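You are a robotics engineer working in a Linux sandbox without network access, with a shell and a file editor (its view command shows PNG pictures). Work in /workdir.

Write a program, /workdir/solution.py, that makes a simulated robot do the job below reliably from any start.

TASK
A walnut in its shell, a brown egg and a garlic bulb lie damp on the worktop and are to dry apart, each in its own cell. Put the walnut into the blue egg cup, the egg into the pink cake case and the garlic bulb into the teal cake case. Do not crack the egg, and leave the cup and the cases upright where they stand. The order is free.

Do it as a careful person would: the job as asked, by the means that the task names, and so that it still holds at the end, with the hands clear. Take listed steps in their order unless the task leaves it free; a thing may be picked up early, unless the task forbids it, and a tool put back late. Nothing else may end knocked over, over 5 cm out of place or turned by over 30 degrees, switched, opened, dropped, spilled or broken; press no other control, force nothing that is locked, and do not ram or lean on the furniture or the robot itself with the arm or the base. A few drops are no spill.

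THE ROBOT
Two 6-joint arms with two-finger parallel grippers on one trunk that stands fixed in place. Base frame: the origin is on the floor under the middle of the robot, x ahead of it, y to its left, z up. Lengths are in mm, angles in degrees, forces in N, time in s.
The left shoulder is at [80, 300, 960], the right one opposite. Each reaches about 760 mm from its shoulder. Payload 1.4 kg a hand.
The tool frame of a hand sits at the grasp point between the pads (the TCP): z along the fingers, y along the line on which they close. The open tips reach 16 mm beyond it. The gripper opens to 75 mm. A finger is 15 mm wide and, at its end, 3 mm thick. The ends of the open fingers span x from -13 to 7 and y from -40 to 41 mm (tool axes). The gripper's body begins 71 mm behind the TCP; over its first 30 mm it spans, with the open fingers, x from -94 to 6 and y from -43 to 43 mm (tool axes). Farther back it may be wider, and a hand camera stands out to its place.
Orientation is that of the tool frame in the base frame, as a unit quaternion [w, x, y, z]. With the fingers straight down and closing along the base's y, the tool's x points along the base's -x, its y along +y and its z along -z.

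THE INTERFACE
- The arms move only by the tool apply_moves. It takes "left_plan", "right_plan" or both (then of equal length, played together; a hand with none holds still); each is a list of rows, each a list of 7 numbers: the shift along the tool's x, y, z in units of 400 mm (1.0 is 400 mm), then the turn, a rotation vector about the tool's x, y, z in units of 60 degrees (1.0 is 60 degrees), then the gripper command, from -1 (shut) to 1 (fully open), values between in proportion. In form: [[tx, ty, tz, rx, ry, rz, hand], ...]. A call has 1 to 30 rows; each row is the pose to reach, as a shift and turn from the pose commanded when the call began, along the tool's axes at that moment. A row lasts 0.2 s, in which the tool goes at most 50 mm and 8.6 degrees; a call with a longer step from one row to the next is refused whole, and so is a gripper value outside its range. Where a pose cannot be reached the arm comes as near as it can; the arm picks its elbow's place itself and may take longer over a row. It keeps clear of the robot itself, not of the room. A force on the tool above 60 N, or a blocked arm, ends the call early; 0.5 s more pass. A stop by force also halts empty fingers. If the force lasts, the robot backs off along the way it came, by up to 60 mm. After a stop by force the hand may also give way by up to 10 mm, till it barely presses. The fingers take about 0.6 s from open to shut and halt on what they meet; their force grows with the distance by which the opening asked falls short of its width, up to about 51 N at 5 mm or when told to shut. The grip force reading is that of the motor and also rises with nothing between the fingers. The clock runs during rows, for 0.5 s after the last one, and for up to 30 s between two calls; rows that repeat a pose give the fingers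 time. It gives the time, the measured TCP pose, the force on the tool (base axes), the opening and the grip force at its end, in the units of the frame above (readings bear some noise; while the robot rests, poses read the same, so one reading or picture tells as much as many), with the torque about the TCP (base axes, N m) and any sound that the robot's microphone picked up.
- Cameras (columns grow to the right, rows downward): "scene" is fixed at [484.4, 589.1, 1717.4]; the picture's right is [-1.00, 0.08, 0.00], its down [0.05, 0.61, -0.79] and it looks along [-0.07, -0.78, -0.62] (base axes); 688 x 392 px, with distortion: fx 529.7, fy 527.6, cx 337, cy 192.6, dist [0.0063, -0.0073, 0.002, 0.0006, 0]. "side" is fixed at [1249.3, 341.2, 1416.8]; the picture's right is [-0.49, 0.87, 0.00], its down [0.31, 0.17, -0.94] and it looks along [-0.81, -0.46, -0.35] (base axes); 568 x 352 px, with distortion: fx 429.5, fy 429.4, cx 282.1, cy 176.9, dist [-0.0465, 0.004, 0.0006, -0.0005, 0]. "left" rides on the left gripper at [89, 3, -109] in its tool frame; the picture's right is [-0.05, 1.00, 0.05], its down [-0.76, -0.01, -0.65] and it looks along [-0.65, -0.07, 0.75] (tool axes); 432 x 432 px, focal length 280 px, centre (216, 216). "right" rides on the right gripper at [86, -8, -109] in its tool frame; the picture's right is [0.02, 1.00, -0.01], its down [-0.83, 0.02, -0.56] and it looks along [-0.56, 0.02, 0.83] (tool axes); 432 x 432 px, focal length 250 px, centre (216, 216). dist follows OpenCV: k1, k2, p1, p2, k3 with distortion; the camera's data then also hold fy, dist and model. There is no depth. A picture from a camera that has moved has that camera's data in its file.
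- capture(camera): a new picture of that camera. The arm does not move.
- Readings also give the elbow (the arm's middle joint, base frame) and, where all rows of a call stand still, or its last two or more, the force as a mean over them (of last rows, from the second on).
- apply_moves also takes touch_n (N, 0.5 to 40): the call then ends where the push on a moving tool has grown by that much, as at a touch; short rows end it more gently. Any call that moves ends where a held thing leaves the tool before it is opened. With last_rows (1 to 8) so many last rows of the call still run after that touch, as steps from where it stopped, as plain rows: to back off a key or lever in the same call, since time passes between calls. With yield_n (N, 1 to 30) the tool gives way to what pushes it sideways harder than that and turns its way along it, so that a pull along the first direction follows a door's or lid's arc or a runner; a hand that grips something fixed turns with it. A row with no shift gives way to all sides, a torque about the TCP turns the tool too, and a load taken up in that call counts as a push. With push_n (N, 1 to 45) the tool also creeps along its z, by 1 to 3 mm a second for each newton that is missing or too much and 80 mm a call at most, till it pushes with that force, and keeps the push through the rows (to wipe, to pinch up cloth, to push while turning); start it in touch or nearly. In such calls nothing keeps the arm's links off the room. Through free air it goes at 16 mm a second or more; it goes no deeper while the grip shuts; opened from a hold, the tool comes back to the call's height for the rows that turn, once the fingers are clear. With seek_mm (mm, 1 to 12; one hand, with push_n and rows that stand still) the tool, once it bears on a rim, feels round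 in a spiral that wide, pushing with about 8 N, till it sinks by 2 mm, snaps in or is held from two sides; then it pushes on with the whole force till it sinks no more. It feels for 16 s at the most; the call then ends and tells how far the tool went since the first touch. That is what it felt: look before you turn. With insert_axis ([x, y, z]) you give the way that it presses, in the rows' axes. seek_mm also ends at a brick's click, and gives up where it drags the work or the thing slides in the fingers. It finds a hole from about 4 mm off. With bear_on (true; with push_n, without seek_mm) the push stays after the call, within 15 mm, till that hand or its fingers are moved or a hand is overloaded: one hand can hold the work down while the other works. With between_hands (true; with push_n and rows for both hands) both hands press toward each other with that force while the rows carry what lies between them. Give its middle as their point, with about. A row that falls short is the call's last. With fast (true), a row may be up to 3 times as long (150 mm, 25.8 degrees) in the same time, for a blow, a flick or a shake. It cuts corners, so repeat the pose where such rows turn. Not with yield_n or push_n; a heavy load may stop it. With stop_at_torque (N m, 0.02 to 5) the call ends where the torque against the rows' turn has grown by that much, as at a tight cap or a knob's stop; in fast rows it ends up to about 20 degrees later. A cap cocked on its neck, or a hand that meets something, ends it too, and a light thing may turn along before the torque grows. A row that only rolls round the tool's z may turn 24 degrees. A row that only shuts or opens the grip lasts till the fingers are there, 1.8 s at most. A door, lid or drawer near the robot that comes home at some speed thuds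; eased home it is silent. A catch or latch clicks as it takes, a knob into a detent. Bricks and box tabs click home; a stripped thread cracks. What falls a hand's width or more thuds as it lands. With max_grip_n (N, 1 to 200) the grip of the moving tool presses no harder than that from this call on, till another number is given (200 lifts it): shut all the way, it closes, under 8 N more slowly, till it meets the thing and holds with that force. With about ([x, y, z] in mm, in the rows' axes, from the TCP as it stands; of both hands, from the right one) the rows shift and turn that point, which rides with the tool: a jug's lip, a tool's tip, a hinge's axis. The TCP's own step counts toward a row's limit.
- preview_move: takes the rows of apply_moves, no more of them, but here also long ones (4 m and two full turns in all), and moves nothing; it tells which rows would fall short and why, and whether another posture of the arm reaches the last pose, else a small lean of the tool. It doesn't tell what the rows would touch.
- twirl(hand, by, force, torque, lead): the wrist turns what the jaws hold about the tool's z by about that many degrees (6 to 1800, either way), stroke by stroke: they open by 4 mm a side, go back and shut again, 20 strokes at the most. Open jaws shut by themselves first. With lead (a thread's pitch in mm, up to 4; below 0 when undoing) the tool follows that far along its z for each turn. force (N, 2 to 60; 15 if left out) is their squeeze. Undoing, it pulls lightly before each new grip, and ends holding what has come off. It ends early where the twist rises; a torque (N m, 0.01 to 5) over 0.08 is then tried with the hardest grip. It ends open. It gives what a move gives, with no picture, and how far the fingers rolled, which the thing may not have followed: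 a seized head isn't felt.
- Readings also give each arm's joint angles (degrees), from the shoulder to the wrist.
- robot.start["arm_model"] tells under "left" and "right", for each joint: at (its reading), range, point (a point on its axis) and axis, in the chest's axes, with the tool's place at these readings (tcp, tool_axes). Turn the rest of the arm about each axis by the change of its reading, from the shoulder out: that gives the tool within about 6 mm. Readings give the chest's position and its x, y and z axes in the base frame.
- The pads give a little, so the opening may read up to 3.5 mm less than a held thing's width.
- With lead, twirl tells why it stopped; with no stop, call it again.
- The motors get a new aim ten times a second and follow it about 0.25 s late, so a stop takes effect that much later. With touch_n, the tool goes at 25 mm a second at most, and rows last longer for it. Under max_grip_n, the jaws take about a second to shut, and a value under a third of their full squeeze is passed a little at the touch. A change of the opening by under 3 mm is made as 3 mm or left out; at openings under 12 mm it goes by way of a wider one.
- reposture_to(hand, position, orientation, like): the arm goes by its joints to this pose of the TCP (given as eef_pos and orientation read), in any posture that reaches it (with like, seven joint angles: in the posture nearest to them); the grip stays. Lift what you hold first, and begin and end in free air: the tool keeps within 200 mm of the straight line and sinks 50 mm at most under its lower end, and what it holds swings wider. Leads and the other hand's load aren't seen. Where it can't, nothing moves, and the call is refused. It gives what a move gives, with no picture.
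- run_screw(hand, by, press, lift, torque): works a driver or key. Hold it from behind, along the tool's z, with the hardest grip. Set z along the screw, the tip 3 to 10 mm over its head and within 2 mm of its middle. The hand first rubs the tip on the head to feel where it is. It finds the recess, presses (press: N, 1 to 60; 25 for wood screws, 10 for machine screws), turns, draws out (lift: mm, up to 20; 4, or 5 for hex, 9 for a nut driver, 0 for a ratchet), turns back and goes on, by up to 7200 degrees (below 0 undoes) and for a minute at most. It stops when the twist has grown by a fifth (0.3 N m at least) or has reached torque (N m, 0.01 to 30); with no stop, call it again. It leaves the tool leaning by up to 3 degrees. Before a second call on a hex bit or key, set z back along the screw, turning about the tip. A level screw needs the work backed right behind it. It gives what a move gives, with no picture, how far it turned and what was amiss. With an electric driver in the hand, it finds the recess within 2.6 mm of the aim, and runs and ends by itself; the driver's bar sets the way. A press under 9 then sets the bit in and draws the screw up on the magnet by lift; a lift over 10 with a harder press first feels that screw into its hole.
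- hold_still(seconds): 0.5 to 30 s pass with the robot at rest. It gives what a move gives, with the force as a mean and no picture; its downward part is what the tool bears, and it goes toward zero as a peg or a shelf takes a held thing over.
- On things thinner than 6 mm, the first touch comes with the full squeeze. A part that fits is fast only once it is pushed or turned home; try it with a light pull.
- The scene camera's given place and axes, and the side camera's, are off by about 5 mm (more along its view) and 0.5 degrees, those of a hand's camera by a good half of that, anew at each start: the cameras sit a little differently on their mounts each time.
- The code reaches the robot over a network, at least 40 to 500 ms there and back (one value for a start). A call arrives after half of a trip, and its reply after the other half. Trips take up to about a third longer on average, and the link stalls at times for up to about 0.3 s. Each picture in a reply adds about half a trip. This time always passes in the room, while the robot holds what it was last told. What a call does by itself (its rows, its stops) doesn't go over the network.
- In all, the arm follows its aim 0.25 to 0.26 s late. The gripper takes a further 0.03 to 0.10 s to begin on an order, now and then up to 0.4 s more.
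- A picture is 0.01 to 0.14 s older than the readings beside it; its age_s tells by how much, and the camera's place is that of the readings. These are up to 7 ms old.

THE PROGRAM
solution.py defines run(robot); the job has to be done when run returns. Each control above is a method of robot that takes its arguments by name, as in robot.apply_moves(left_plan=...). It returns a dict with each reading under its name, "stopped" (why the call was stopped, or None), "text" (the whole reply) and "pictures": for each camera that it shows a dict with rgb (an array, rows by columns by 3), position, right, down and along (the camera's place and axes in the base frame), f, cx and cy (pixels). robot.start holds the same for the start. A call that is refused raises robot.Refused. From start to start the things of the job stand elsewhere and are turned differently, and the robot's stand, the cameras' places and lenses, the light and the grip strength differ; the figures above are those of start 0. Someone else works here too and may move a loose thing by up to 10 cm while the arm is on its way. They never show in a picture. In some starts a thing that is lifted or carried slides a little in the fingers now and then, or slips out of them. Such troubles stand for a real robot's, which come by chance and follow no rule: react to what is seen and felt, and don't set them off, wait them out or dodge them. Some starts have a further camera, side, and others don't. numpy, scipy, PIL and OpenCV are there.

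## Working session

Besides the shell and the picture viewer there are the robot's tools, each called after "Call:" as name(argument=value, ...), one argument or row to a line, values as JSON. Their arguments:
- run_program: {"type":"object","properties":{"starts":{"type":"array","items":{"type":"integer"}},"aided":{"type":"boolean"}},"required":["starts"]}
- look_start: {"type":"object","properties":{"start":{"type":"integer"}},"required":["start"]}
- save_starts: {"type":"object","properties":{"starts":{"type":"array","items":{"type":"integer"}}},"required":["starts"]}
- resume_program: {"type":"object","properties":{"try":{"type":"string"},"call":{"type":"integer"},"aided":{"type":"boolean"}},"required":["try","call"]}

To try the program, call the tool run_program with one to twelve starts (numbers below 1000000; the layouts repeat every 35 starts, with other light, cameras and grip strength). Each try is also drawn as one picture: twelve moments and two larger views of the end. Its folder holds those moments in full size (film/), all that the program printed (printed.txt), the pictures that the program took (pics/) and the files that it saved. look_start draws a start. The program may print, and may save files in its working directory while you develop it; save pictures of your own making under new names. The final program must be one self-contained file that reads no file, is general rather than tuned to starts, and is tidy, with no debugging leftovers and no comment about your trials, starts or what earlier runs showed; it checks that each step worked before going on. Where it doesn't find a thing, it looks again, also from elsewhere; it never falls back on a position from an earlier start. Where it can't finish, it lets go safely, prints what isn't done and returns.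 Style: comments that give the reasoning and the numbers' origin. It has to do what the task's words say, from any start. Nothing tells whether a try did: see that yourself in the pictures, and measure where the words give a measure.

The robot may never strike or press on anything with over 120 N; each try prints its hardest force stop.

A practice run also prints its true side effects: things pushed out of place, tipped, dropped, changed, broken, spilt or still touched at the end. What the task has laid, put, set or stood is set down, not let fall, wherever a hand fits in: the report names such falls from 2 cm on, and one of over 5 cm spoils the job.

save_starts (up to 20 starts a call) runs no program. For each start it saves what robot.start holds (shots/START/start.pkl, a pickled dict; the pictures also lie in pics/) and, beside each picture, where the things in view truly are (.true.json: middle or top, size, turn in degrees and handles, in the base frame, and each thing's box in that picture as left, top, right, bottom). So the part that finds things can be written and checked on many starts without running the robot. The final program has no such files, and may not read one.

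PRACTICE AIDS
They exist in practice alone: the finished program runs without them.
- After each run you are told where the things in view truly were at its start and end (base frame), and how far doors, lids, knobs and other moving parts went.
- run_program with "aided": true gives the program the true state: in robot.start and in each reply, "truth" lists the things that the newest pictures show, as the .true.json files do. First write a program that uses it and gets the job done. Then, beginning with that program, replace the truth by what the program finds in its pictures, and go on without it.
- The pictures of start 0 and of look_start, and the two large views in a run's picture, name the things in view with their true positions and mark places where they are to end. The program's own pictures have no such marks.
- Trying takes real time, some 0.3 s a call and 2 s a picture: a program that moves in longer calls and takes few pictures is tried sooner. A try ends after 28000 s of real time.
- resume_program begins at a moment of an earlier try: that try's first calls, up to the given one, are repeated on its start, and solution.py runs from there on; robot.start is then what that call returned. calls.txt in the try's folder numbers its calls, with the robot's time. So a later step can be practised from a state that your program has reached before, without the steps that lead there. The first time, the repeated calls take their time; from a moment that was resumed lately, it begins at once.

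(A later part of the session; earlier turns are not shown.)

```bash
        view = View(hand, robot.start["pictures"][hand])
        (place,), (axes,) = forward(hand, self.joints)
        self.given_mount = world.mounts[hand] = (view.origin - place) @ axes, axes.T @ view.axes
        self.mount_errors = []

    def note(self, reply):
        axes = Rotation.from_quat(np.roll(reply[self.hand + "_orientation"], -1)).as_matrix()
        self.joints = inverse(self.hand, np.array(reply[self.hand + "_eef_pos"]), axes)[0][0]
        self.width = reply[self.hand + "_gripper_width"]

    def pose(self):
        """Where the tool truly is, as far as the map can tell."""
        (place,), (axes,) = forward(self.hand, self.joints + self.world.error(self.hand, self.joints))
        return place, axes

    def play(self, path, **options):
        """Command these joint angles, one set to a row."""
        for first in range(0, len(path), 30):
            part = np.clip(path[first:first + 30], JOINT_LOW, JOINT_HIGH)
            places, axes = forward(self.hand, np.vstack([self.command, part]))
            rows = np.c_[(places[1:] - places[0]) @ axes[0] / 400, turn_of(axes[0].T @ axes[1:]) / 60,
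                         np.full(len(part), 2 * self.opening / OPEN - 1)]
            reply = self.robot.apply_moves(**{self.hand + "_plan": rows.tolist()}, **options)
            self.note(reply)
            self.command = self.joints if reply["stopped"] else part[-1]
            if reply["stopped"]:
                raise Setback(f"the {self.hand} arm stopped: {reply['stopped']}")

    def follow(self, waypoints, step):
        """Go through joint waypoints at up to step mm and 7 degrees a row, easing in and out."""
        corners = np.vstack([self.command, waypoints])
        fine = np.vstack([corners[:1], *(np.linspace(a, b, 21)[1:] for a, b in zip(corners, corners[1:]))])
        places, axes = forward(self.hand, fine)
        turns = turn_of(axes[1:] @ axes[:-1].transpose(0, 2, 1))
        clock = np.r_[0, np.cumsum(np.maximum(length(np.diff(places, axis=0)) / step, length(turns) / 7))]
        pace = np.r_[0.5, np.ones(int(clock[-1])), 0.5, 0]
        ticks = np.cumsum(pace) / pace.sum() * clock[-1]
        self.play(np.transpose([np.interp(ticks, clock, angles) for angles in fine.T]))

    def travel(self, pose, margin=15.0):
        """Go to a pose round whatever stands in the way."""
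        end = self.plan.readings(*pose)[0][0]
        self.follow(self.plan.path(self.joints, end, max(self.width, self.opening), self.load, margin),
                    22 if self.load else 35)

    def settle(self, pose, corrections=3):
        """Go straight and slowly to a pose, then make up what friction leaves."""
        end = self.plan.readings(*pose)[0][0]
        self.follow([end], 10)
        for _ in range(corrections):
            if length(self.pose()[0] - pose[0]) < 1.2:
                break
            self.follow([self.command + np.clip(0.8 * (end - self.joints), -1.5, 1.5)], 10)

    def set_fingers(self, opening, **options):
        self.opening = min(opening, OPEN)
        self.play([self.command], **options)

    def look(self):
        """Take a picture into the map; gives the names of the things that it shows."""
        world = self.world
        view = View(self.hand, self.robot.capture(camera=self.hand)["pictures"][self.hand])
        lens, lens_axes = self.given_mount
        axes = view.axes @ lens_axes.T
        place = view.origin - axes @ lens
        self.joints = inverse(self.hand, place, axes)[0][0]
        error = mount_error(view, place, axes, self.width) if self.width > OPEN - 1 else None
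        if error is not None:
            self.mount_errors.append(error)
            world.mounts[self.hand] = lens + np.median(self.mount_errors, axis=0), lens_axes
        view.origin = place + axes @ world.mounts[self.hand][0]
        view.hide(place + np.array([(x, y, -64) for x in (-94, 9) for y in (-70, 70)]) @ axes.T)
        view.hide(place + np.array([(9, y, z) for z in (-64, -110) for y in (-70, 70)]) @ axes.T)
        if self.load:
            self.find_load(view)
        for side in (-1, 1):
            sections = place + finger_corners(side, self.width) @ axes.T
            for k in range(len(sections) - 1):
                view.hide(sections[k:k + 2])
        self.view = view
        # Things farther than 380 mm are seen too flat to be of use.
        names = [name for name in world.sought() if name not in world.stays
                 or length(world.middle(name) - view.origin) < 380]
        return world.take_in(view, self.joints, names)

    def find_load(self, view):
        """Refit where the held thing sits between the pads, and mask it in the picture."""
        load, (lens, lens_axes) = self.load, self.world.mounts[self.hand]
        # Seen as if the hand still stood as at the grip, the thing lies level.
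        view.origin, view.axes = load.axes @ lens, load.axes @ lens_axes
        middle, score = search_across(view, load.name, load.axes @ load.offset, 16)
        normals = outline(view, load.name, middle, load.oval) @ view.axes.T if score > 0.3 else []
        if len(normals) >= 5:
            reach = self.world.scale(load.name) * extent(load.name, normals, load.oval)
            misses = normals @ (load.axes @ load.offset - view.origin) + reach
            slopes = normals @ load.axes * [1, 0, 1]
            # The damping leaves alone what the outline hardly tells: the distance.
            load.offset = load.offset - np.linalg.solve(slopes.T @ slopes + 0.5 * np.eye(3), slopes.T @ misses)
        middle = load.axes @ load.offset
        view.hide(middle + 1.1 * view.rim(load.name, middle, 16, load.oval))
        (view.origin,), (view.axes,) = self.world.camera_poses(self.hand, self.joints[None])


E
cat > src/70_job.py <<'E'
# ------------------------------------------------------------------- the job

class Job:
    def __init__(self, robot):
        self.robot, self.world = robot, Map()
        self.arms = [Arm(robot, self.world, hand) for hand in HANDS]
        self.fixed = [camera for camera in CAMERAS if camera in robot.start["pictures"] and camera not in HANDS]
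        self.busy = None

    def survey(self, pictures=None):
        """Look through the fixed cameras."""
        for camera in self.fixed:
            view = View(camera, (pictures or self.robot.capture(camera=camera)["pictures"])[camera])
            self.world.take_in(view, np.r_[view.origin, turn_of(view.axes)], self.world.sought())

    def rise(self, arm):
        """Straight up first: the hands start below the worktop's edge, or in the sink."""
        place, _ = arm.pose()
        place[2] = max(place[2], self.world.table + 110)
        axes = attitude(arm.home_swing, np.arange(0.0, 60.0, 2.0), 0.0)
        joints, _ = inverse(arm.hand, place, axes)
        arm.follow([joints[np.argmin(arm.plan.strain(place, axes))]], 35)

    def park(self, arm):
        place = PIVOT[arm.hand] + turn(arm.home_swing * UP) @ [235, 0, 75]
        arm.travel((place, attitude(arm.home_swing, 12.0, 0.0)), 30)

    def take(self, arm):
        """Only one arm is out at a time."""
        if self.busy not in (None, arm):
            self.park(self.busy)
        self.busy = arm
        return arm

    def inspect(self, arm, name):
        """See the thing with the hand camera."""
        for azimuth in (0, 25, -25):
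            # Until this camera has seen something, the hand may be 35 mm lower than read.
            margin = 30 if arm.hand in self.world.cameras else 55
            arm.travel(arm.plan.look(name, margin, azimuth).pose(self.world), margin - 10)
            if name in arm.look():
                return
            self.survey()
        raise Setback(f"the {name} was not where it was expected")

    def pick(self, arm, thing):
        world = self.world
        self.inspect(arm, thing)
        aim = arm.plan.grasp(thing)
        for _ in range(5):
            stay = world.stays[thing]
            arm.travel(aim.pose(world, READY))
            if thing not in arm.look():
                self.inspect(arm, thing)
            moved = world.stays[thing] != stay
            aim = arm.plan.grasp(thing, None if moved else aim)
            if not moved and length(turn_of(aim.axes @ arm.pose()[1].T)) < 12:
                break
        width = world.width(thing, aim.axes[:, 1])
        arm.opening = min(OPEN, width + 22)
        arm.settle(aim.pose(world, READY - 10), 0)
        for out in (22, 3):
            before = world.middle(thing)
            arm.settle(aim.pose(world, out), 0)
            arm.look()
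            if length(world.middle(thing) - before) > 9:
                raise Setback(f"the {thing} moved as the hand came down")
        arm.settle(aim.pose(world))
        arm.set_fingers(0, max_grip_n=GRIP_FORCE[thing])
        if not 0.7 * width < arm.width < width + 10:
            raise Setback(f"the fingers shut to {arm.width:.0f} mm on the {thing}, not to {width:.0f}")
        place, axes = arm.pose()
        arm.load = Load(thing, (world.middle(thing) - place) @ axes * [1, 0, 1], axes, world.oval(thing))
        lift = LIFT * UP - 10 * arm.plan.outward(thing)
        del world.stays[thing]
        world.held = thing
        arm.settle((place + lift, axes), 0)
        arm.look()

    def put(self, arm, cell):
        world, thing = self.world, arm.load.name
        aim = arm.plan.release(arm.load, cell, arm.width)
        arm.travel(aim.pose(world, READY - aim.choice[3]))
        arm.look()
        aim = arm.plan.release(arm.load, cell, arm.width, aim)
        arm.settle(aim.pose(world, max(12, 32 - aim.choice[3])), 1)
        arm.look()
        aim.offset = arm.load.offset
        arm.settle(aim.pose(world), 2)
        arm.load = world.held = None
        arm.set_fingers(arm.width + LET_GO)
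        arm.settle(aim.pose(world, 35), 0)
        world.placed.add(thing)
        arm.opening = OPEN
        arm.travel(arm.plan.look(cell, 25).pose(world))
        arm.look()

    def distance(self, arm, name):
        return length((self.world.foot(name) - PIVOT[arm.hand])[:2])

    def transfer(self, thing):
        cell = JOBS[thing]
        arm = self.take(min(self.arms, key=lambda arm: max(self.distance(arm, name) for name in (thing, cell))))
        self.inspect(arm, cell)
        self.pick(arm, thing)
        self.put(arm, cell)

    def recover(self):
        arm = self.busy
        arm.load = self.world.held = None
        arm.set_fingers(arm.width + 12)
        place, axes = arm.pose()
        arm.settle((place + READY * way_out(axes), axes), 0)
        arm.opening = OPEN
        self.take(None)
        self.survey()

    def work(self):
        self.survey(self.robot.start["pictures"])
        for arm in self.arms:
            self.rise(arm)
            self.park(arm)
        self.survey()
        for thing in sorted(JOBS, key=lambda name: min(self.distance(arm, name) for arm in self.arms)):
            for _ in range(2):
                try:
                    self.transfer(thing)
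                    break
                except Setback as setback:
                    print(setback)
                    self.recover()
        self.take(None)


def run(robot):
    Job(robot).work()
E
python - <<'E'
p='src/10_things.py';s=open(p).read()
s=s.replace('import copy\n','import copy\nfrom dataclasses import dataclass\n')
s=s.replace('''           "teal case": (180, 25, 0.45)}
''','''           "teal case": (180, 25, 0.45)}
# Where a thing's middle goes between the pads: near the tips, so that little
# of the fingers has to fit into the cell. The squeezes are some twenty times
# a thing's weight, and far under the 30 N or so that crack an egg.
GRIP_POINT = {"walnut": (-1, 0, 8), "egg": (-1, 0, 6), "garlic": (-1, 0, 6)}
GRIP_FORCE = {"walnut": 14, "egg": 9, "garlic": 14}
LET_GO = 5.0  # the pads give by a millimetre, and the least change of the opening is 3
''')
open(p,'w').write(s)
p='src/40_map.py';s=open(p).read()
s=s.replace('self.placed, self.refuted = set(), []','self.held, self.placed, self.refuted = None, set(), []')
s=s.replace('''    def filled(self, cell):''','''    def width(self, name, directions):
        return 2 * self.scale(name) * extent(name, directions, self.oval(name))

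    def sought(self):
        """The things that should stand on the worktop."""
        return [name for name in NAMES if name != self.held and name not in self.placed]

    def filled(self, cell):''')
open(p,'w').write(s)
E
cat > dev.py <<'E'


# ---- dev instrumentation
import builtins,pickle,time,traceback,sys
np.set_printoptions(precision=1,suppress=True,linewidth=220)
_f=open('out.txt','w');_S={'t':0,'n':0,'truth':None,'log':[]}
_ORD=['walnut','blue cup','egg','pink case','garlic','teal case']
def _log(*a): builtins.print(f"{_S['t']:.0f}",*a,file=_f,flush=True)
def print(*a): _log('PRINT',*a);builtins.print(*a)
def _wrap(cls,name,after):
    f=getattr(cls,name)
    def g(self,*a,**k):
        t=time.process_time();r=f(self,*a,**k);after(self,r,a,time.process_time()-t);return r
    setattr(cls,name,g)
def _pl(kind):
    def after(s,r,a,t):
        p=r.pose(s.world);P=(p[0][None],p[1][None])
        w=OPEN if kind=='look' else s.world.width(r.name,r.axes[:,1])+4 if kind=='grasp' else a[2]+LET_GO
        _log('PLAN',kind,r.name,s.hand,'r',round(length((s.world.foot(r.name)-PIVOT[s.hand])[:2])),r.choice,'slope',round(np.degrees(np.arcsin(r.axes[2,1]))),'w',round(w,1),'strain',s.strain(*P),'gaps',np.ravel(s.gaps(*P,w,ignore=r.name if kind=='grasp' else None)),'q',s.readings(*P)[0][0],f'{t:.1f}s')
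    return after
for _k in('look','grasp','release'): _wrap(Planner,_k,_pl(_k))
_wrap(Planner,'path',lambda s,r,a,t:_log('  path',(r[:2]-a[0]-np.outer((.15,.85),a[1]-a[0]))[:,:4].ravel(),f'{t:.1f}s') if t>.1 else 0)
_wrap(Arm,'settle',lambda s,r,a,t:_log('  settle err',s.pose()[0]-a[0][0],'F',_S['r'][s.hand+'_ft_force'],'w',s.width))
_wrap(Arm,'set_fingers',lambda s,r,a,t:_log('  fingers',a,s.width,_S['r'][s.hand+'_gripper_force'],'tcp',s.pose()[0]-s.world.table*UP,_tr()))
def _tr():
    T=_S['truth']
    return [(t['name'][:4],t['centre'],t.get('tilt')) for t in T[:6] if 'centre' in t and (t['name'],t['centre']) not in _S['t0'] and t['name'] in('walnut','egg cup','egg','garlic','silicone cake case')] if T else ''
_o=outline
def outline(view,name,middle,oval):
    N=_o(view,name,middle,oval);c=unit((middle-view.origin)@view.axes)
    for n in N:
        t=unit(c-n*(n@c));w=np.cross(n,t)*.008
        view.__dict__.setdefault('marks',[]).append(view.project(view.origin+100*np.array([t-w,t+w])@view.axes.T))
    return N
def _took(m,seen,a,t):
    v=a[0];im=np.clip(v.rgb,0,255).astype(np.uint8).copy();_S['n']+=1
    cs,_=cv2.findContours(v.hidden,cv2.RETR_LIST,cv2.CHAIN_APPROX_SIMPLE);cv2.drawContours(im,cs,-1,(0,160,255),1)
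    for k in getattr(v,'marks',[]): cv2.line(im,*[tuple(np.rint(x*16).astype(int)) for x in k],(255,0,0),1,cv2.LINE_AA,4)
    cv2.putText(im,f"{_S['n']} t{_S['t']:.0f}",(4,22),0,.7,(255,0,0),2);cv2.imwrite(f"v{_S['n']:03d}.jpg",im[...,::-1])
    new=[NAMES[i] for i in m.kinds[_S.get('k',0):]];_S['k']=len(m.kinds)
    _log('VIEW',_S['n'],v.camera,''.join(n[0] if n in seen else '.' for n in _ORD),'table',round(m.table,1),m.fit['error'][-1] if len(m.shots) else '',{n:m.foot(n)[:2] for n in new if n in m.stays} or '',_tr())
_wrap(Map,'take_in',_took)
_wrap(Arm,'find_load',lambda s,r,a,t:_log('  load',s.load.offset,s.width))
class _R:
    def __init__(s,r): s.r=r;s.start=r.start;s.Refused=r.Refused;_S['t0']=[(t['name'],t.get('centre')) for t in r.start.get('truth',[])]
    def __getattr__(s,k):
        def f(**kw):
            r=getattr(s.r,k)(**kw)
            if 'time' in r: _S['t']=r['time'];_S['r']=r
            _S['truth']=r.get('truth');_S['log'].append((k,kw,{a:b for a,b in r.items() if a!='truth'}))
            for l in r['text'].split('\n'):
                if any(w in l for w in('reach','sound','hear','stop','thud')): _log('  !!',l[:200])
            return r
        return f
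_run=run
def run(robot):
    try: _run(_R(robot))
    except Exception: print(traceback.format_exc()[-600:])
    _log('END');pickle.dump((robot.start,_S['log']),open('log.pkl','wb'))
E
cat > build.sh <<'E'
#!/bin/bash
cd /workdir; cat src/*.py > solution.py; [ "$1" = dev ] && cat dev.py >> solution.py; python -m py_compile solution.py; wc -l solution.py
E
chmod +x build.sh; ./build.sh dev
cat > t_plan.py <<'E'
from lib import *
class Fake: pass
def setup(s):
    d=pickle.load(open(f'shots/{s}/start.pkl','rb'));T=json.load(open(f'shots/{s}/pics/000_scene.true.json'))['things'][:6]
    r=Fake();r.start=d;j=Job(r);m=j.world;m.fit['table'][0,0]=T[0]['foot_top_z'][0]-TABLE_GUESS
    for n,t in zip(ORD,T):
        m.begin_stay(n,t['centre']);y=np.radians(2*t['yaw']);m.fit['stay'][-1,2:]=np.cos(y),np.sin(y)
    return j,m
if __name__=='__main__':
  for s in map(int,sys.argv[1:]):
    j,m=setup(s)
    for th in sorted(JOBS,key=lambda n:min(j.distance(a,n) for a in j.arms)):
        c=JOBS[th];a=min(j.arms,key=lambda a:max(j.distance(a,n) for n in(th,c)));t0=time.time()
        def info(g,w,ig):
            p=g.pose(m);P=(p[0][None],p[1][None]);return f"{j.distance(a,g.name):.0f} {g.choice.round().astype(int)} sl {np.degrees(np.arcsin(g.axes[2,1])):.0f} st {a.plan.strain(*P)[0]:.0f} gap {np.ravel(a.plan.gaps(*P,w,ignore=ig)).round().astype(int)}"
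        g=a.plan.grasp(th);w=m.width(th,g.axes[:,1]);o=info(g,w+4,th);L=Load(th,g.offset,g.axes,m.oval(th));del m.stays[th]
        r=a.plan.release(L,c,w);print(s,th[:3],a.hand[0],o,f'w {w:.0f} |',info(r,w+LET_GO,None),f'{time.time()-t0:.1f}');m.placed.add(th)
E
export OMP_NUM_THREADS=1; python t_plan.py $(seq 0 17) > v/p1.txt & python t_plan.py $(seq 18 34) > v/p2.txt; wait; cat v/p1.txt v/p2.txt | tr -s ' '
```

```text
1100 solution.py
0 egg r 547 [-15 29 8 -1 0 6] sl 4 st 0 gap [ 7 55] w 42 | 446 [ 3 33 21 13 0] sl 11 st 0 gap [18 1] 0.2
0 gar r 553 [ 0 32 1 -1 0 6] sl 0 st 0 gap [ 8 83] w 42 | 619 [ 4 44 -5 14 1] sl -3 st 0 gap [23 1] 0.1
0 wal r 620 [-3 42 0 -1 0 8] sl 0 st 0 gap [ 4 65] w 29 | 497 [-1 38 19 20 0] sl 12 st 0 gap [42 1] 0.1
1 gar r 472 [ 0 32 0 -1 0 6] sl 0 st 0 gap [ 9 73] w 42 | 535 [ 1 34 22 13 0] sl 12 st 0 gap [18 1] 0.1
1 wal r 515 [11 31 -7 -1 0 8] sl -3 st 0 gap [ 3 47] w 29 | 497 [-1 37 21 20 0] sl 13 st 0 gap [42 1] 0.1
1 egg r 641 [-27 50 11 -1 0 6] sl 9 st 0 gap [ 5 39] w 44 | 395 [ 0 32 21 15 0] sl 11 st 0 gap [20 1] 0.1
2 gar r 484 [-1 32 0 -1 0 6] sl -0 st 0 gap [ 9 84] w 42 | 611 [ 0 44 10 14 0] sl 7 st 0 gap [21 1] 0.1
2 egg r 554 [ 3 32 -2 -1 0 6] sl -1 st 0 gap [ 8 66] w 42 | 390 [ 0 33 19 13 0] sl 10 st 0 gap [18 1] 0.1
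2 wal r 620 [-24 44 5 -1 0 8] sl 4 st 0 gap [ 3 55] w 31 | 636 [ 4 51 0 21 1] sl -0 st 0 gap [48 1] 0.1
3 gar r 510 [ 0 32 -1 -1 0 6] sl -0 st 0 gap [ 8 85] w 42 | 712 [ 13 62 -39 22 1] sl -34 st 0 gap [20 1] 0.1
3 wal r 641 [-1 47 -2 -1 0 9] sl -2 st 0 gap [ 5 13] w 29 | 630 [-4 50 15 20 0] sl 11 st 0 gap [43 1] 0.1
3 egg r 715 [ 7 61 -28 3 0 7] sl -24 st 0 gap [ 2 11] w 49 | 553 [ 6 39 0 17 0] sl 0 st 0 gap [30 1] 0.1
4 gar r 550 [ 1 32 0 -1 0 6] sl -0 st 0 gap [ 9 73] w 42 | 698 [ 0 62 0 16 1] sl 0 st 0 gap [3 2] 0.1
4 egg r 611 [-16 42 9 -1 0 6] sl 6 st 0 gap [ 6 23] w 42 | 522 [ 4 30 24 13 0] sl 11 st 0 gap [18 1] 0.1
4 wal l 673 [-9 52 3 -1 0 10] sl 2 st 0 gap [ 3 53] w 29 | 515 [-3 35 -1 20 0] sl -0 st 0 gap [48 1] 0.1
5 gar r 459 [ 0 32 -1 -1 0 6] sl -0 st 0 gap [ 8 106] w 42 | 604 [-1 40 17 14 0] sl 11 st 0 gap [19 1] 0.1
5 wal r 619 [-21 43 7 -1 0 8] sl 5 st 0 gap [ 3 33] w 32 | 523 [-1 36 0 21 0] sl -0 st 0 gap [48 1] 0.1
5 egg r 653 [ 1 50 1 -1 0 6] sl 1 st 0 gap [ 9 71] w 42 | 459 [-5 31 24 13 0] sl 12 st 0 gap [17 1] 0.1
6 gar r 437 [ 0 32 0 -1 0 6] sl -0 st 0 gap [ 9 115] w 42 | 601 [ -3 40 -15 13 0] sl -10 st 0 gap [19 1] 0.1
6 egg r 621 [-23 42 19 0 0 6] sl 13 st 0 gap [ 3 10] w 45 | 480 [ -6 39 -11 16 0] sl -7 st 0 gap [23 1] 0.1
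6 wal r 687 [ 0 53 -7 -1 0 9] sl -6 st 0 gap [ 3 18] w 29 | 555 [ 5 38 -25 20 0] sl -15 st 0 gap [42 1] 0.1
7 gar r 511 [ 0 32 0 -1 0 6] sl -0 st 0 gap [ 9 104] w 42 | 655 [ 8 53 -5 14 0] sl -4 st 0 gap [23 1] 0.1
7 wal l 554 [ 3 32 -1 -1 0 8] sl -1 st 0 gap [ 4 65] w 29 | 449 [ 1 37 20 20 0] sl 12 st 0 gap [42 1] 0.1
7 egg r 598 [-35 41 18 -1 0 6] sl 12 st 0 gap [ 3 37] w 47 | 466 [14 41 15 18 0] sl 10 st 0 gap [24 1] 0.1
8 gar r 425 [ 1 31 0 -1 0 6] sl 0 st 0 gap [ 9 56] w 42 | 631 [-1 46 10 14 0] sl 7 st 0 gap [21 1] 0.1
8 egg r 455 [-11 29 9 -1 0 6] sl 4 st 0 gap [ 6 26] w 42 | 480 [ 0 32 -22 13 0] sl -11 st 0 gap [18 1] 0.1
8 wal l 488 [-12 29 7 -1 0 8] sl 3 st 0 gap [ 3 50] w 29 | 542 [ 0 37 21 20 0] sl 13 st 0 gap [42 1] 0.1
9 wal l 434 [-16 16 23 -1 0 8] sl 6 st 0 gap [ 3 70] w 29 | 495 [-2 39 20 20 0] sl 13 st 0 gap [42 1] 0.1
9 gar r 490 [-1 32 0 -1 0 6] sl -0 st 0 gap [ 9 154] w 42 | 701 [-2 61 -4 15 1] sl -4 st 0 gap [2 1] 0.1
9 egg r 654 [19 51 -7 -1 0 6] sl -6 st 0 gap [ 6 79] w 43 | 469 [-1 32 22 14 0] sl 11 st 0 gap [19 1] 0.1
10 gar r 465 [ 1 31 0 -1 0 6] sl 0 st 0 gap [ 8 96] w 42 | 757 [-8 74 50 28 1] sl 48 st 0 gap [3 1] 0.1
10 wal r 599 [ 0 37 -2 -1 0 8] sl -1 st 0 gap [ 4 28] w 29 | 554 [ 1 37 -21 20 0] sl -12 st 0 gap [42 1] 0.1
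10 egg r 738 [ 11 65 -40 -1 0 7] sl -35 st 0 gap [-3 54] w 41 | 524 [ -5 29 -18 11 0] sl -9 st 0 gap [18 1] 0.1
11 gar r 366 [ 0 32 0 -1 0 6] sl 0 st 0 gap [ 9 69] w 42 | 502 [-3 35 22 13 0] sl 12 st 0 gap [18 1] 0.1
11 egg r 558 [ 21 28 -21 -1 0 6] sl -10 st 0 gap [ 4 47] w 43 | 463 [ 0 29 25 14 0] sl 12 st 0 gap [18 1] 0.1
11 wal l 617 [14 43 -7 -1 0 9] sl -5 st 0 gap [ 3 68] w 29 | 518 [ 6 35 0 21 0] sl 0 st 0 gap [48 1] 0.1
12 gar r 545 [ 0 32 -1 -1 0 6] sl -1 st 0 gap [ 8 74] w 42 | 594 [ 3 38 -19 13 0] sl -11 st 0 gap [19 1] 0.1
12 wal r 553 [-33 29 9 -1 0 8] sl 4 st 0 gap [ 3 121] w 31 | 511 [11 37 0 21 0] sl -0 st 0 gap [48 1] 0.1
12 egg r 598 [-13 37 10 -1 0 6] sl 6 st 0 gap [6 5] w 43 | 425 [-4 32 22 14 0] sl 11 st 0 gap [19 1] 0.1
13 gar r 494 [ 1 32 0 -1 0 6] sl -0 st 0 gap [ 9 25] w 42 | 511 [-1 30 26 13 0] sl 12 st 0 gap [18 1] 0.1
13 wal r 631 [ 2 44 0 -1 0 8] sl -0 st 0 gap [ 4 93] w 29 | 595 [-10 40 -18 20 0] sl -11 st 0 gap [42 1] 0.1
13 egg r 653 [-13 50 1 -1 0 6] sl 1 st 0 gap [ 8 50] w 42 | 420 [ -1 30 -25 13 0] sl -12 st 0 gap [17 1] 0.1
14 egg r 470 [-17 14 39 -1 0 6] sl 9 st 0 gap [ 5 56] w 42 | 480 [ 0 29 -24 13 0] sl -12 st 0 gap [18 1] 0.1
14 gar r 511 [ 0 33 0 -1 0 6] sl -0 st 0 gap [ 9 91] w 42 | 638 [ 6 47 12 14 0] sl 8 st 0 gap [21 1] 0.1
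14 wal r 715 [-10 58 33 1 0 10] sl 28 st 0 gap [-1 42] w 29 | 521 [-1 36 0 19 0] sl 0 st 0 gap [48 1] 0.1
15 gar r 351 [ 0 32 -1 -1 0 6] sl -0 st 0 gap [ 8 66] w 42 | 641 [-1 49 10 14 0] sl 8 st 0 gap [21 1] 0.1
15 wal l 552 [13 31 -7 -1 0 8] sl -4 st 0 gap [ 3 33] w 29 | 533 [-4 36 21 20 0] sl 12 st 0 gap [42 1] 0.1
15 egg r 660 [10 52 -3 -1 0 6] sl -3 st 0 gap [ 8 23] w 42 | 459 [-1 30 22 13 0] sl 11 st 0 gap [18 1] 0.1
16 gar r 526 [ 0 32 0 -1 0 6] sl 0 st 0 gap [ 9 114] w 42 | 729 [-8 70 29 24 1] sl 27 st 0 gap [2 2] 0.1
16 egg r 679 [ 1 55 1 -2 0 6] sl 1 st 0 gap [6 6] w 51 | 508 [ 1 46 0 20 0] sl 0 st 0 gap [30 1] 0.1
16 wal r 778 [ 14 76 -62 2 0 10] sl -59 st 0 gap [-7 -4] w 29 | 746 [-2 74 33 24 1] sl 31 st 0 gap [11 1] 0.1
17 wal l 566 [-21 32 8 -1 0 8] sl 4 st 0 gap [ 3 12] w 30 | 446 [ 2 38 24 21 0] sl 14 st 0 gap [42 1] 0.1
17 egg l 629 [ 8 44 -4 -1 0 6] sl -3 st 0 gap [ 7 23] w 42 | 508 [ 2 34 -20 13 0] sl -11 st 0 gap [18 1] 0.1
17 gar l 676 [ 2 54 7 0 0 7] sl 5 st 0 gap [ 4 54] w 42 | 615 [ 9 46 7 12 1] sl 5 st 0 gap [22 1] 0.1
18 wal l 483 [ 23 23 -13 -1 0 8] sl -5 st 0 gap [ 3 38] w 30 | 420 [ 3 40 -22 20 0] sl -14 st 0 gap [42 1] 0.1
18 gar r 536 [ 0 32 1 -1 0 6] sl 0 st 0 gap [ 8 53] w 42 | 500 [ -6 32 -24 13 0] sl -12 st 0 gap [18 1] 0.1
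18 egg r 627 [-16 45 6 -1 0 6] sl 4 st 0 gap [ 7 52] w 42 | 473 [ 2 36 -18 13 0] sl -11 st 0 gap [18 1] 0.1
19 gar r 419 [ 0 31 1 -1 0 6] sl 0 st 0 gap [ 9 65] w 42 | 543 [ 3 31 -24 13 0] sl -12 st 0 gap [18 1] 0.1
19 egg r 635 [-23 48 9 -1 0 6] sl 6 st 0 gap [ 6 18] w 43 | 440 [ -2 33 -21 14 0] sl -11 st 0 gap [19 1] 0.1
19 wal r 644 [-10 48 4 -1 0 8] sl 3 st 0 gap [ 3 63] w 34 | 631 [-14 50 0 21 1] sl -0 st 0 gap [48 1] 0.1
20 gar r 434 [-1 32 0 -1 0 6] sl -0 st 0 gap [ 9 61] w 42 | 710 [-12 64 19 19 1] sl 17 st 0 gap [1 2] 0.1
20 egg r 619 [-30 45 15 -1 0 6] sl 11 st 0 gap [ 3 79] w 45 | 531 [ 5 31 -24 17 0] sl -12 st 0 gap [21 1] 0.1
20 wal l 704 [-3 57 20 -1 0 9] sl 17 st 0 gap [ 0 39] w 34 | 554 [ 3 34 0 20 0] sl -0 st 0 gap [48 1] 0.1
21 gar r 408 [ 0 32 0 -1 0 6] sl 0 st 0 gap [ 9 69] w 42 | 664 [-1 53 -7 14 1] sl -6 st 0 gap [22 1] 0.1
21 wal l 632 [-14 45 2 -1 0 8] sl 1 st 0 gap [ 4 96] w 29 | 473 [ -2 31 -15 21 0] sl -8 st 0 gap [44 1] 0.1
21 egg r 642 [23 49 -9 -1 0 5] sl -7 st 0 gap [ 5 48] w 51 | 414 [-2 34 0 21 0] sl 0 st 0 gap [30 1] 0.1
22 gar r 506 [ 0 34 1 -1 0 6] sl 0 st 0 gap [ 8 52] w 42 | 574 [ -4 33 -23 13 0] sl -12 st 0 gap [18 1] 0.1
22 wal r 614 [ 7 40 -2 -1 0 8] sl -1 st 0 gap [ 4 21] w 29 | 495 [ 9 38 20 20 0] sl 12 st 0 gap [42 1] 0.1
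22 egg r 678 [ 15 55 -11 0 0 6] sl -9 st 0 gap [5 8] w 49 | 522 [-3 42 0 19 0] sl -0 st 0 gap [30 1] 0.1
23 gar r 427 [ 1 32 0 -1 0 6] sl 0 st 0 gap [ 9 222] w 42 | 708 [-1 61 9 17 2] sl 8 st 0 gap [1 2] 0.1
23 wal l 631 [ 1 43 -2 -1 0 8] sl -1 st 0 gap [ 4 20] w 29 | 521 [ -2 36 -21 20 0] sl -12 st 0 gap [42 1] 0.1
23 egg r 736 [ 13 65 -36 2 0 9] sl -32 st 0 gap [ 0 61] w 45 | 505 [-6 33 0 15 0] sl 0 st 0 gap [28 1] 0.1
24 gar r 481 [ 0 32 0 -1 0 6] sl -0 st 0 gap [ 9 92] w 42 | 604 [ -5 41 -15 13 0] sl -10 st 0 gap [19 1] 0.1
24 wal l 562 [ 6 31 -4 -1 0 8] sl -2 st 0 gap [ 3 70] w 29 | 488 [ 5 39 18 20 0] sl 11 st 0 gap [42 1] 0.1
24 egg l 671 [11 55 -6 -1 0 6] sl -5 st 0 gap [ 5 64] w 42 | 587 [ 4 40 -13 13 1] sl -9 st 0 gap [19 1] 0.1
25 gar r 498 [ 0 32 -1 -1 0 6] sl -0 st 0 gap [ 8 176] w 42 | 718 [ 7 65 -18 19 1] sl -16 st 0 gap [7 2] 0.1
25 egg r 566 [ 9 31 -6 -1 0 6] sl -3 st 0 gap [ 7 31] w 42 | 500 [ -2 34 -18 13 0] sl -10 st 0 gap [18 1] 0.1
25 wal r 614 [ 5 39 3 -1 0 8] sl 2 st 0 gap [3 6] w 32 | 643 [10 50 1 21 0] sl 1 st 0 gap [48 1] 0.1
26 gar l 517 [ 1 32 0 -1 0 6] sl -0 st 0 gap [ 9 121] w 42 | 761 [-8 69 99 30 1] sl 67 st 0 gap [14 2] 0.1
26 wal l 631 [-20 45 7 0 0 8] sl 5 st 0 gap [ 3 57] w 31 | 473 [-8 38 0 21 0] sl -0 st 0 gap [48 1] 0.1
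26 egg l 647 [ 26 50 -12 -2 0 6] sl -9 st 0 gap [ 4 26] w 46 | 520 [-11 33 -24 17 0] sl -13 st 0 gap [21 1] 0.1
27 gar l 453 [ 0 32 -1 -1 0 6] sl -0 st 0 gap [ 8 55] w 42 | 552 [ -8 31 -24 13 0] sl -12 st 0 gap [18 1] 0.1
27 egg l 566 [ 6 34 -4 -1 0 6] sl -2 st 0 gap [ 7 22] w 42 | 393 [ -1 32 -23 13 0] sl -12 st 0 gap [17 1] 0.1
27 wal l 577 [-24 35 6 -1 0 8] sl 3 st 0 gap [ 3 48] w 32 | 373 [-12 29 0 21 0] sl -0 st 0 gap [48 1] 0.1
28 wal r 479 [-11 31 7 -1 0 8] sl 4 st 0 gap [ 3 12] w 29 | 368 [-6 37 21 20 0] sl 12 st 0 gap [42 1] 0.1
28 gar r 527 [ 1 32 0 -1 0 6] sl -0 st 0 gap [ 9 57] w 42 | 626 [ 1 45 -13 14 0] sl -9 st 0 gap [20 1] 0.1
28 egg r 567 [-4 32 4 -1 0 6] sl 2 st 0 gap [ 8 70] w 42 | 445 [ 1 30 -23 12 0] sl -11 st 0 gap [17 1] 0.1
29 gar r 457 [ 0 32 0 -1 0 6] sl 0 st 0 gap [ 9 37] w 42 | 600 [ -6 39 -15 14 0] sl -9 st 0 gap [20 1] 0.1
29 wal r 584 [-6 34 3 -1 0 8] sl 2 st 0 gap [ 4 30] w 29 | 485 [ 4 35 22 20 0] sl 12 st 0 gap [42 1] 0.1
29 egg r 683 [-16 56 16 -1 0 7] sl 13 st 0 gap [ 3 56] w 48 | 411 [ 1 40 17 19 0] sl 11 st 0 gap [24 1] 0.1
30 gar r 449 [ 1 32 0 -1 0 6] sl -0 st 0 gap [ 9 93] w 42 | 691 [-1 59 5 14 0] sl 5 st 0 gap [7 1] 0.1
30 wal r 540 [ 20 27 -10 -1 0 8] sl -5 st 0 gap [ 3 18] w 29 | 467 [ -6 36 -23 20 0] sl -13 st 0 gap [42 1] 0.1
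30 egg r 651 [ 30 52 -15 -1 0 6] sl -12 st 0 gap [ 3 72] w 48 | 354 [ 6 36 -19 20 0] sl -11 st 0 gap [24 1] 0.1
31 gar r 438 [-1 32 0 -1 0 6] sl 0 st 0 gap [ 9 82] w 42 | 560 [ 3 33 16 14 0] sl 9 st 0 gap [20 1] 0.1
31 egg r 528 [ 21 24 -22 -1 0 6] sl -9 st 0 gap [ 5 58] w 42 | 407 [ 5 32 21 13 0] sl 11 st 0 gap [18 1] 0.1
31 wal r 745 [-9 66 48 3 0 11] sl 43 st 0 gap [-3 20] w 30 | 559 [-2 43 0 17 1] sl 0 st 0 gap [48 1] 0.1
32 wal r 410 [-7 31 4 -1 0 8] sl 2 st 0 gap [ 3 83] w 29 | 582 [ 1 37 -19 20 0] sl -12 st 0 gap [42 1] 0.1
32 gar r 423 [ 0 32 0 -1 0 6] sl 0 st 0 gap [ 9 34] w 42 | 481 [ 8 35 -22 13 0] sl -12 st 0 gap [18 1] 0.1
32 egg r 556 [12 30 -7 -1 0 6] sl -4 st 0 gap [ 7 66] w 42 | 528 [ -1 32 -22 12 0] sl -12 st 0 gap [17 1] 0.1
33 gar r 453 [ 0 31 0 -1 0 6] sl 0 st 0 gap [ 9 62] w 42 | 657 [ 7 52 -1 14 0] sl -1 st 0 gap [25 1] 0.1
33 egg r 516 [-19 17 49 -1 0 6] sl 13 st 0 gap [ 4 75] w 42 | 426 [ 0 33 -22 13 0] sl -12 st 0 gap [18 1] 0.1
33 wal r 558 [25 32 -8 -1 0 8] sl -4 st 0 gap [ 3 31] w 30 | 548 [ 7 39 25 21 0] sl 15 st 0 gap [42 1] 0.1
34 gar l 544 [ 0 32 0 -1 0 6] sl 0 st 0 gap [ 9 48] w 42 | 514 [ 0 29 -27 13 0] sl -13 st 0 gap [18 1] 0.1
34 wal l 610 [17 42 -7 -1 0 8] sl -4 st 0 gap [ 3 87] w 30 | 380 [ 6 36 27 21 0] sl 16 st 0 gap [42 1] 0.1
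34 egg l 692 [ 4 55 16 -2 0 8] sl 13 st 0 gap [ 3 33] w 53 | 380 [ 1 29 0 19 0] sl -0 st 0 gap [30 1] 0.1
```

Call:
run_program(
  starts=[0,8],
  aided=true,
)

```text
start 0: the program ran to its end; ended at 252 s after 163 calls; force stops 0; side effects: cake case was pushed out of place; garlic is still touched; cake case is still touched; garlic does not stay where it was left; picture: runs/006_start0/film.png
truly, at the start (base frame, mm): walnut middle [640.0, -82.0, 928.0], turned -165.0 degrees; egg cup middle [481.0, -35.0, 938.0], turned -4.0 degrees; egg middle [601.0, -220.0, 935.0], turned 159.0 degrees; silicone cake case middle [506.0, -311.0, 930.0], turned 67.0 degrees; garlic middle [570.0, -513.0, 934.0], turned 40.0 degrees; silicone cake case middle [669.0, -409.0, 930.0], turned -39.0 degrees; dishwasher program dial middle [308.0, -249.0, 781.0], turned to 0.0 degrees (shut 0.0, open 240.0); dishwasher power button middle [324.0, -150.0, 775.0], slid to -0.0 (shut 0.0, open 2.0); checked tea towel middle [380.0, 116.0, 604.0], its own corners [[389.0, 212.0, 358.0], [380.0, 20.0, 350.0], [379.0, 11.0, 534.0], [394.0, 209.0, 532.0]], 4% lying open; right sink cupboard door middle [459.0, 222.0, 505.0], turned to 0.0 degrees (shut 0.0, open 80.0); dishwasher door middle [348.0, -337.0, 472.0], turned to -0.0 degrees (shut 0.0, open 88.0)
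truly, at the end (base frame, mm): walnut middle [763.0, -74.0, 928.0], turned -151.0 degrees; egg cup middle [481.0, -35.0, 938.0], turned -4.0 degrees; egg middle [505.0, -313.0, 948.0], turned 173.0 degrees; silicone cake case middle [505.0, -312.0, 930.0], turned 69.0 degrees; garlic middle [299.0, -306.0, 1022.0], turned 60.0 degrees; silicone cake case middle [299.0, -310.0, 1013.0], turned -7.0 degrees; dishwasher program dial middle [308.0, -249.0, 781.0], turned to 0.0 degrees (shut 0.0, open 240.0); dishwasher power button middle [324.0, -150.0, 775.0], slid to -0.0 (shut 0.0, open 2.0); dishwasher start button middle [298.0, -499.0, 775.0], slid to -0.0 (shut 0.0, open 2.0)
truly, parts that move: dishwasher program dial turns from 0 (shut) to 240 (open) degrees: 0 at the start, 0 to 0 on the way, 0 at the end; dishwasher power button slides from 0 (shut) to 2 (open) mm: -0 at the start, -0 to -0 on the way, -0 at the end; right sink cupboard door turns from 0 (shut) to 80 (open) degrees: 0 at the start, 0 to 0 on the way, 0 at the end; dishwasher door turns from 0 (shut) to 88 (open) degrees: -0 at the start, -0 to -0 on the way, -0 at the end; dishwasher start button slides from 0 (shut) to 2 (open) mm: -0 at the start, -0 to -0 on the way, -0 at the end
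the fingers shut to 41 mm on the walnut, not to 29
the fingers shut to 42 mm on the walnut, not to 29

start 8: the program ran to its end; ended at 124 s after 92 calls; force stops 0; side effects: none; picture: runs/006_start8/film.png
truly, at the start (base frame, mm): walnut middle [510.0, 111.0, 928.0], turned 127.0 degrees; egg cup middle [519.0, 12.0, 937.0], turned -159.0 degrees; egg middle [496.0, -171.0, 934.0], turned 172.0 degrees; silicone cake case middle [490.0, -86.0, 928.0], turned 33.0 degrees; garlic middle [485.0, -283.0, 933.0], turned -82.0 degrees; silicone cake case middle [687.0, -374.0, 928.0], turned -52.0 degrees; dishwasher start button middle [330.0, -367.0, 774.0], slid to -0.0 (shut 0.0, open 2.0); dishwasher program dial middle [311.0, -117.0, 780.0], turned to 0.0 degrees (shut 0.0, open 240.0); checked tea towel middle [304.0, 230.0, 603.0], its own corners [[275.0, 323.0, 357.0], [343.0, 143.0, 349.0], [343.0, 132.0, 533.0], [282.0, 321.0, 531.0]], 4% lying open; right sink cupboard door middle [336.0, 357.0, 504.0], turned to 15.7 degrees (shut 0.0, open 80.0); dishwasher door middle [361.0, -200.0, 471.0], turned to -0.0 degrees (shut 0.0, open 88.0)
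truly, at the end (base frame, mm): walnut middle [515.0, 11.0, 951.0], turned 111.0 degrees; egg cup middle [516.0, 10.0, 937.0], turned -159.0 degrees; egg middle [489.0, -86.0, 941.0], turned -153.0 degrees; silicone cake case middle [493.0, -85.0, 928.0], turned 23.0 degrees; garlic middle [684.0, -377.0, 935.0], turned -86.0 degrees; silicone cake case middle [686.0, -377.0, 928.0], turned -50.0 degrees; dishwasher start button middle [330.0, -367.0, 774.0], slid to -0.0 (shut 0.0, open 2.0); dishwasher program dial middle [311.0, -117.0, 780.0], turned to 0.0 degrees (shut 0.0, open 240.0); dishwasher power button middle [316.0, -17.0, 774.0], slid to -0.0 (shut 0.0, open 2.0); checked tea towel middle [304.0, 230.0, 603.0], its own corners [[275.0, 323.0, 357.0], [343.0, 143.0, 349.0], [343.0, 132.0, 533.0], [282.0, 321.0, 531.0]], 4% lying open
truly, parts that move: dishwasher start button slides from 0 (shut) to 2 (open) mm: -0 at the start, -0 to -0 on the way, -0 at the end; dishwasher program dial turns from 0 (shut) to 240 (open) degrees: 0 at the start, 0 to 0 on the way, 0 at the end; right sink cupboard door turns from 0 (shut) to 80 (open) degrees: 15.7 at the start, 15.7 to 15.7 on the way, 15.7 at the end; dishwasher door turns from 0 (shut) to 88 (open) degrees: -0 at the start, -0 to -0 on the way, -0 at the end; dishwasher power button slides from 0 (shut) to 2 (open) mm: -0 at the start, -0 to -0 on the way, -0 at the end
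```

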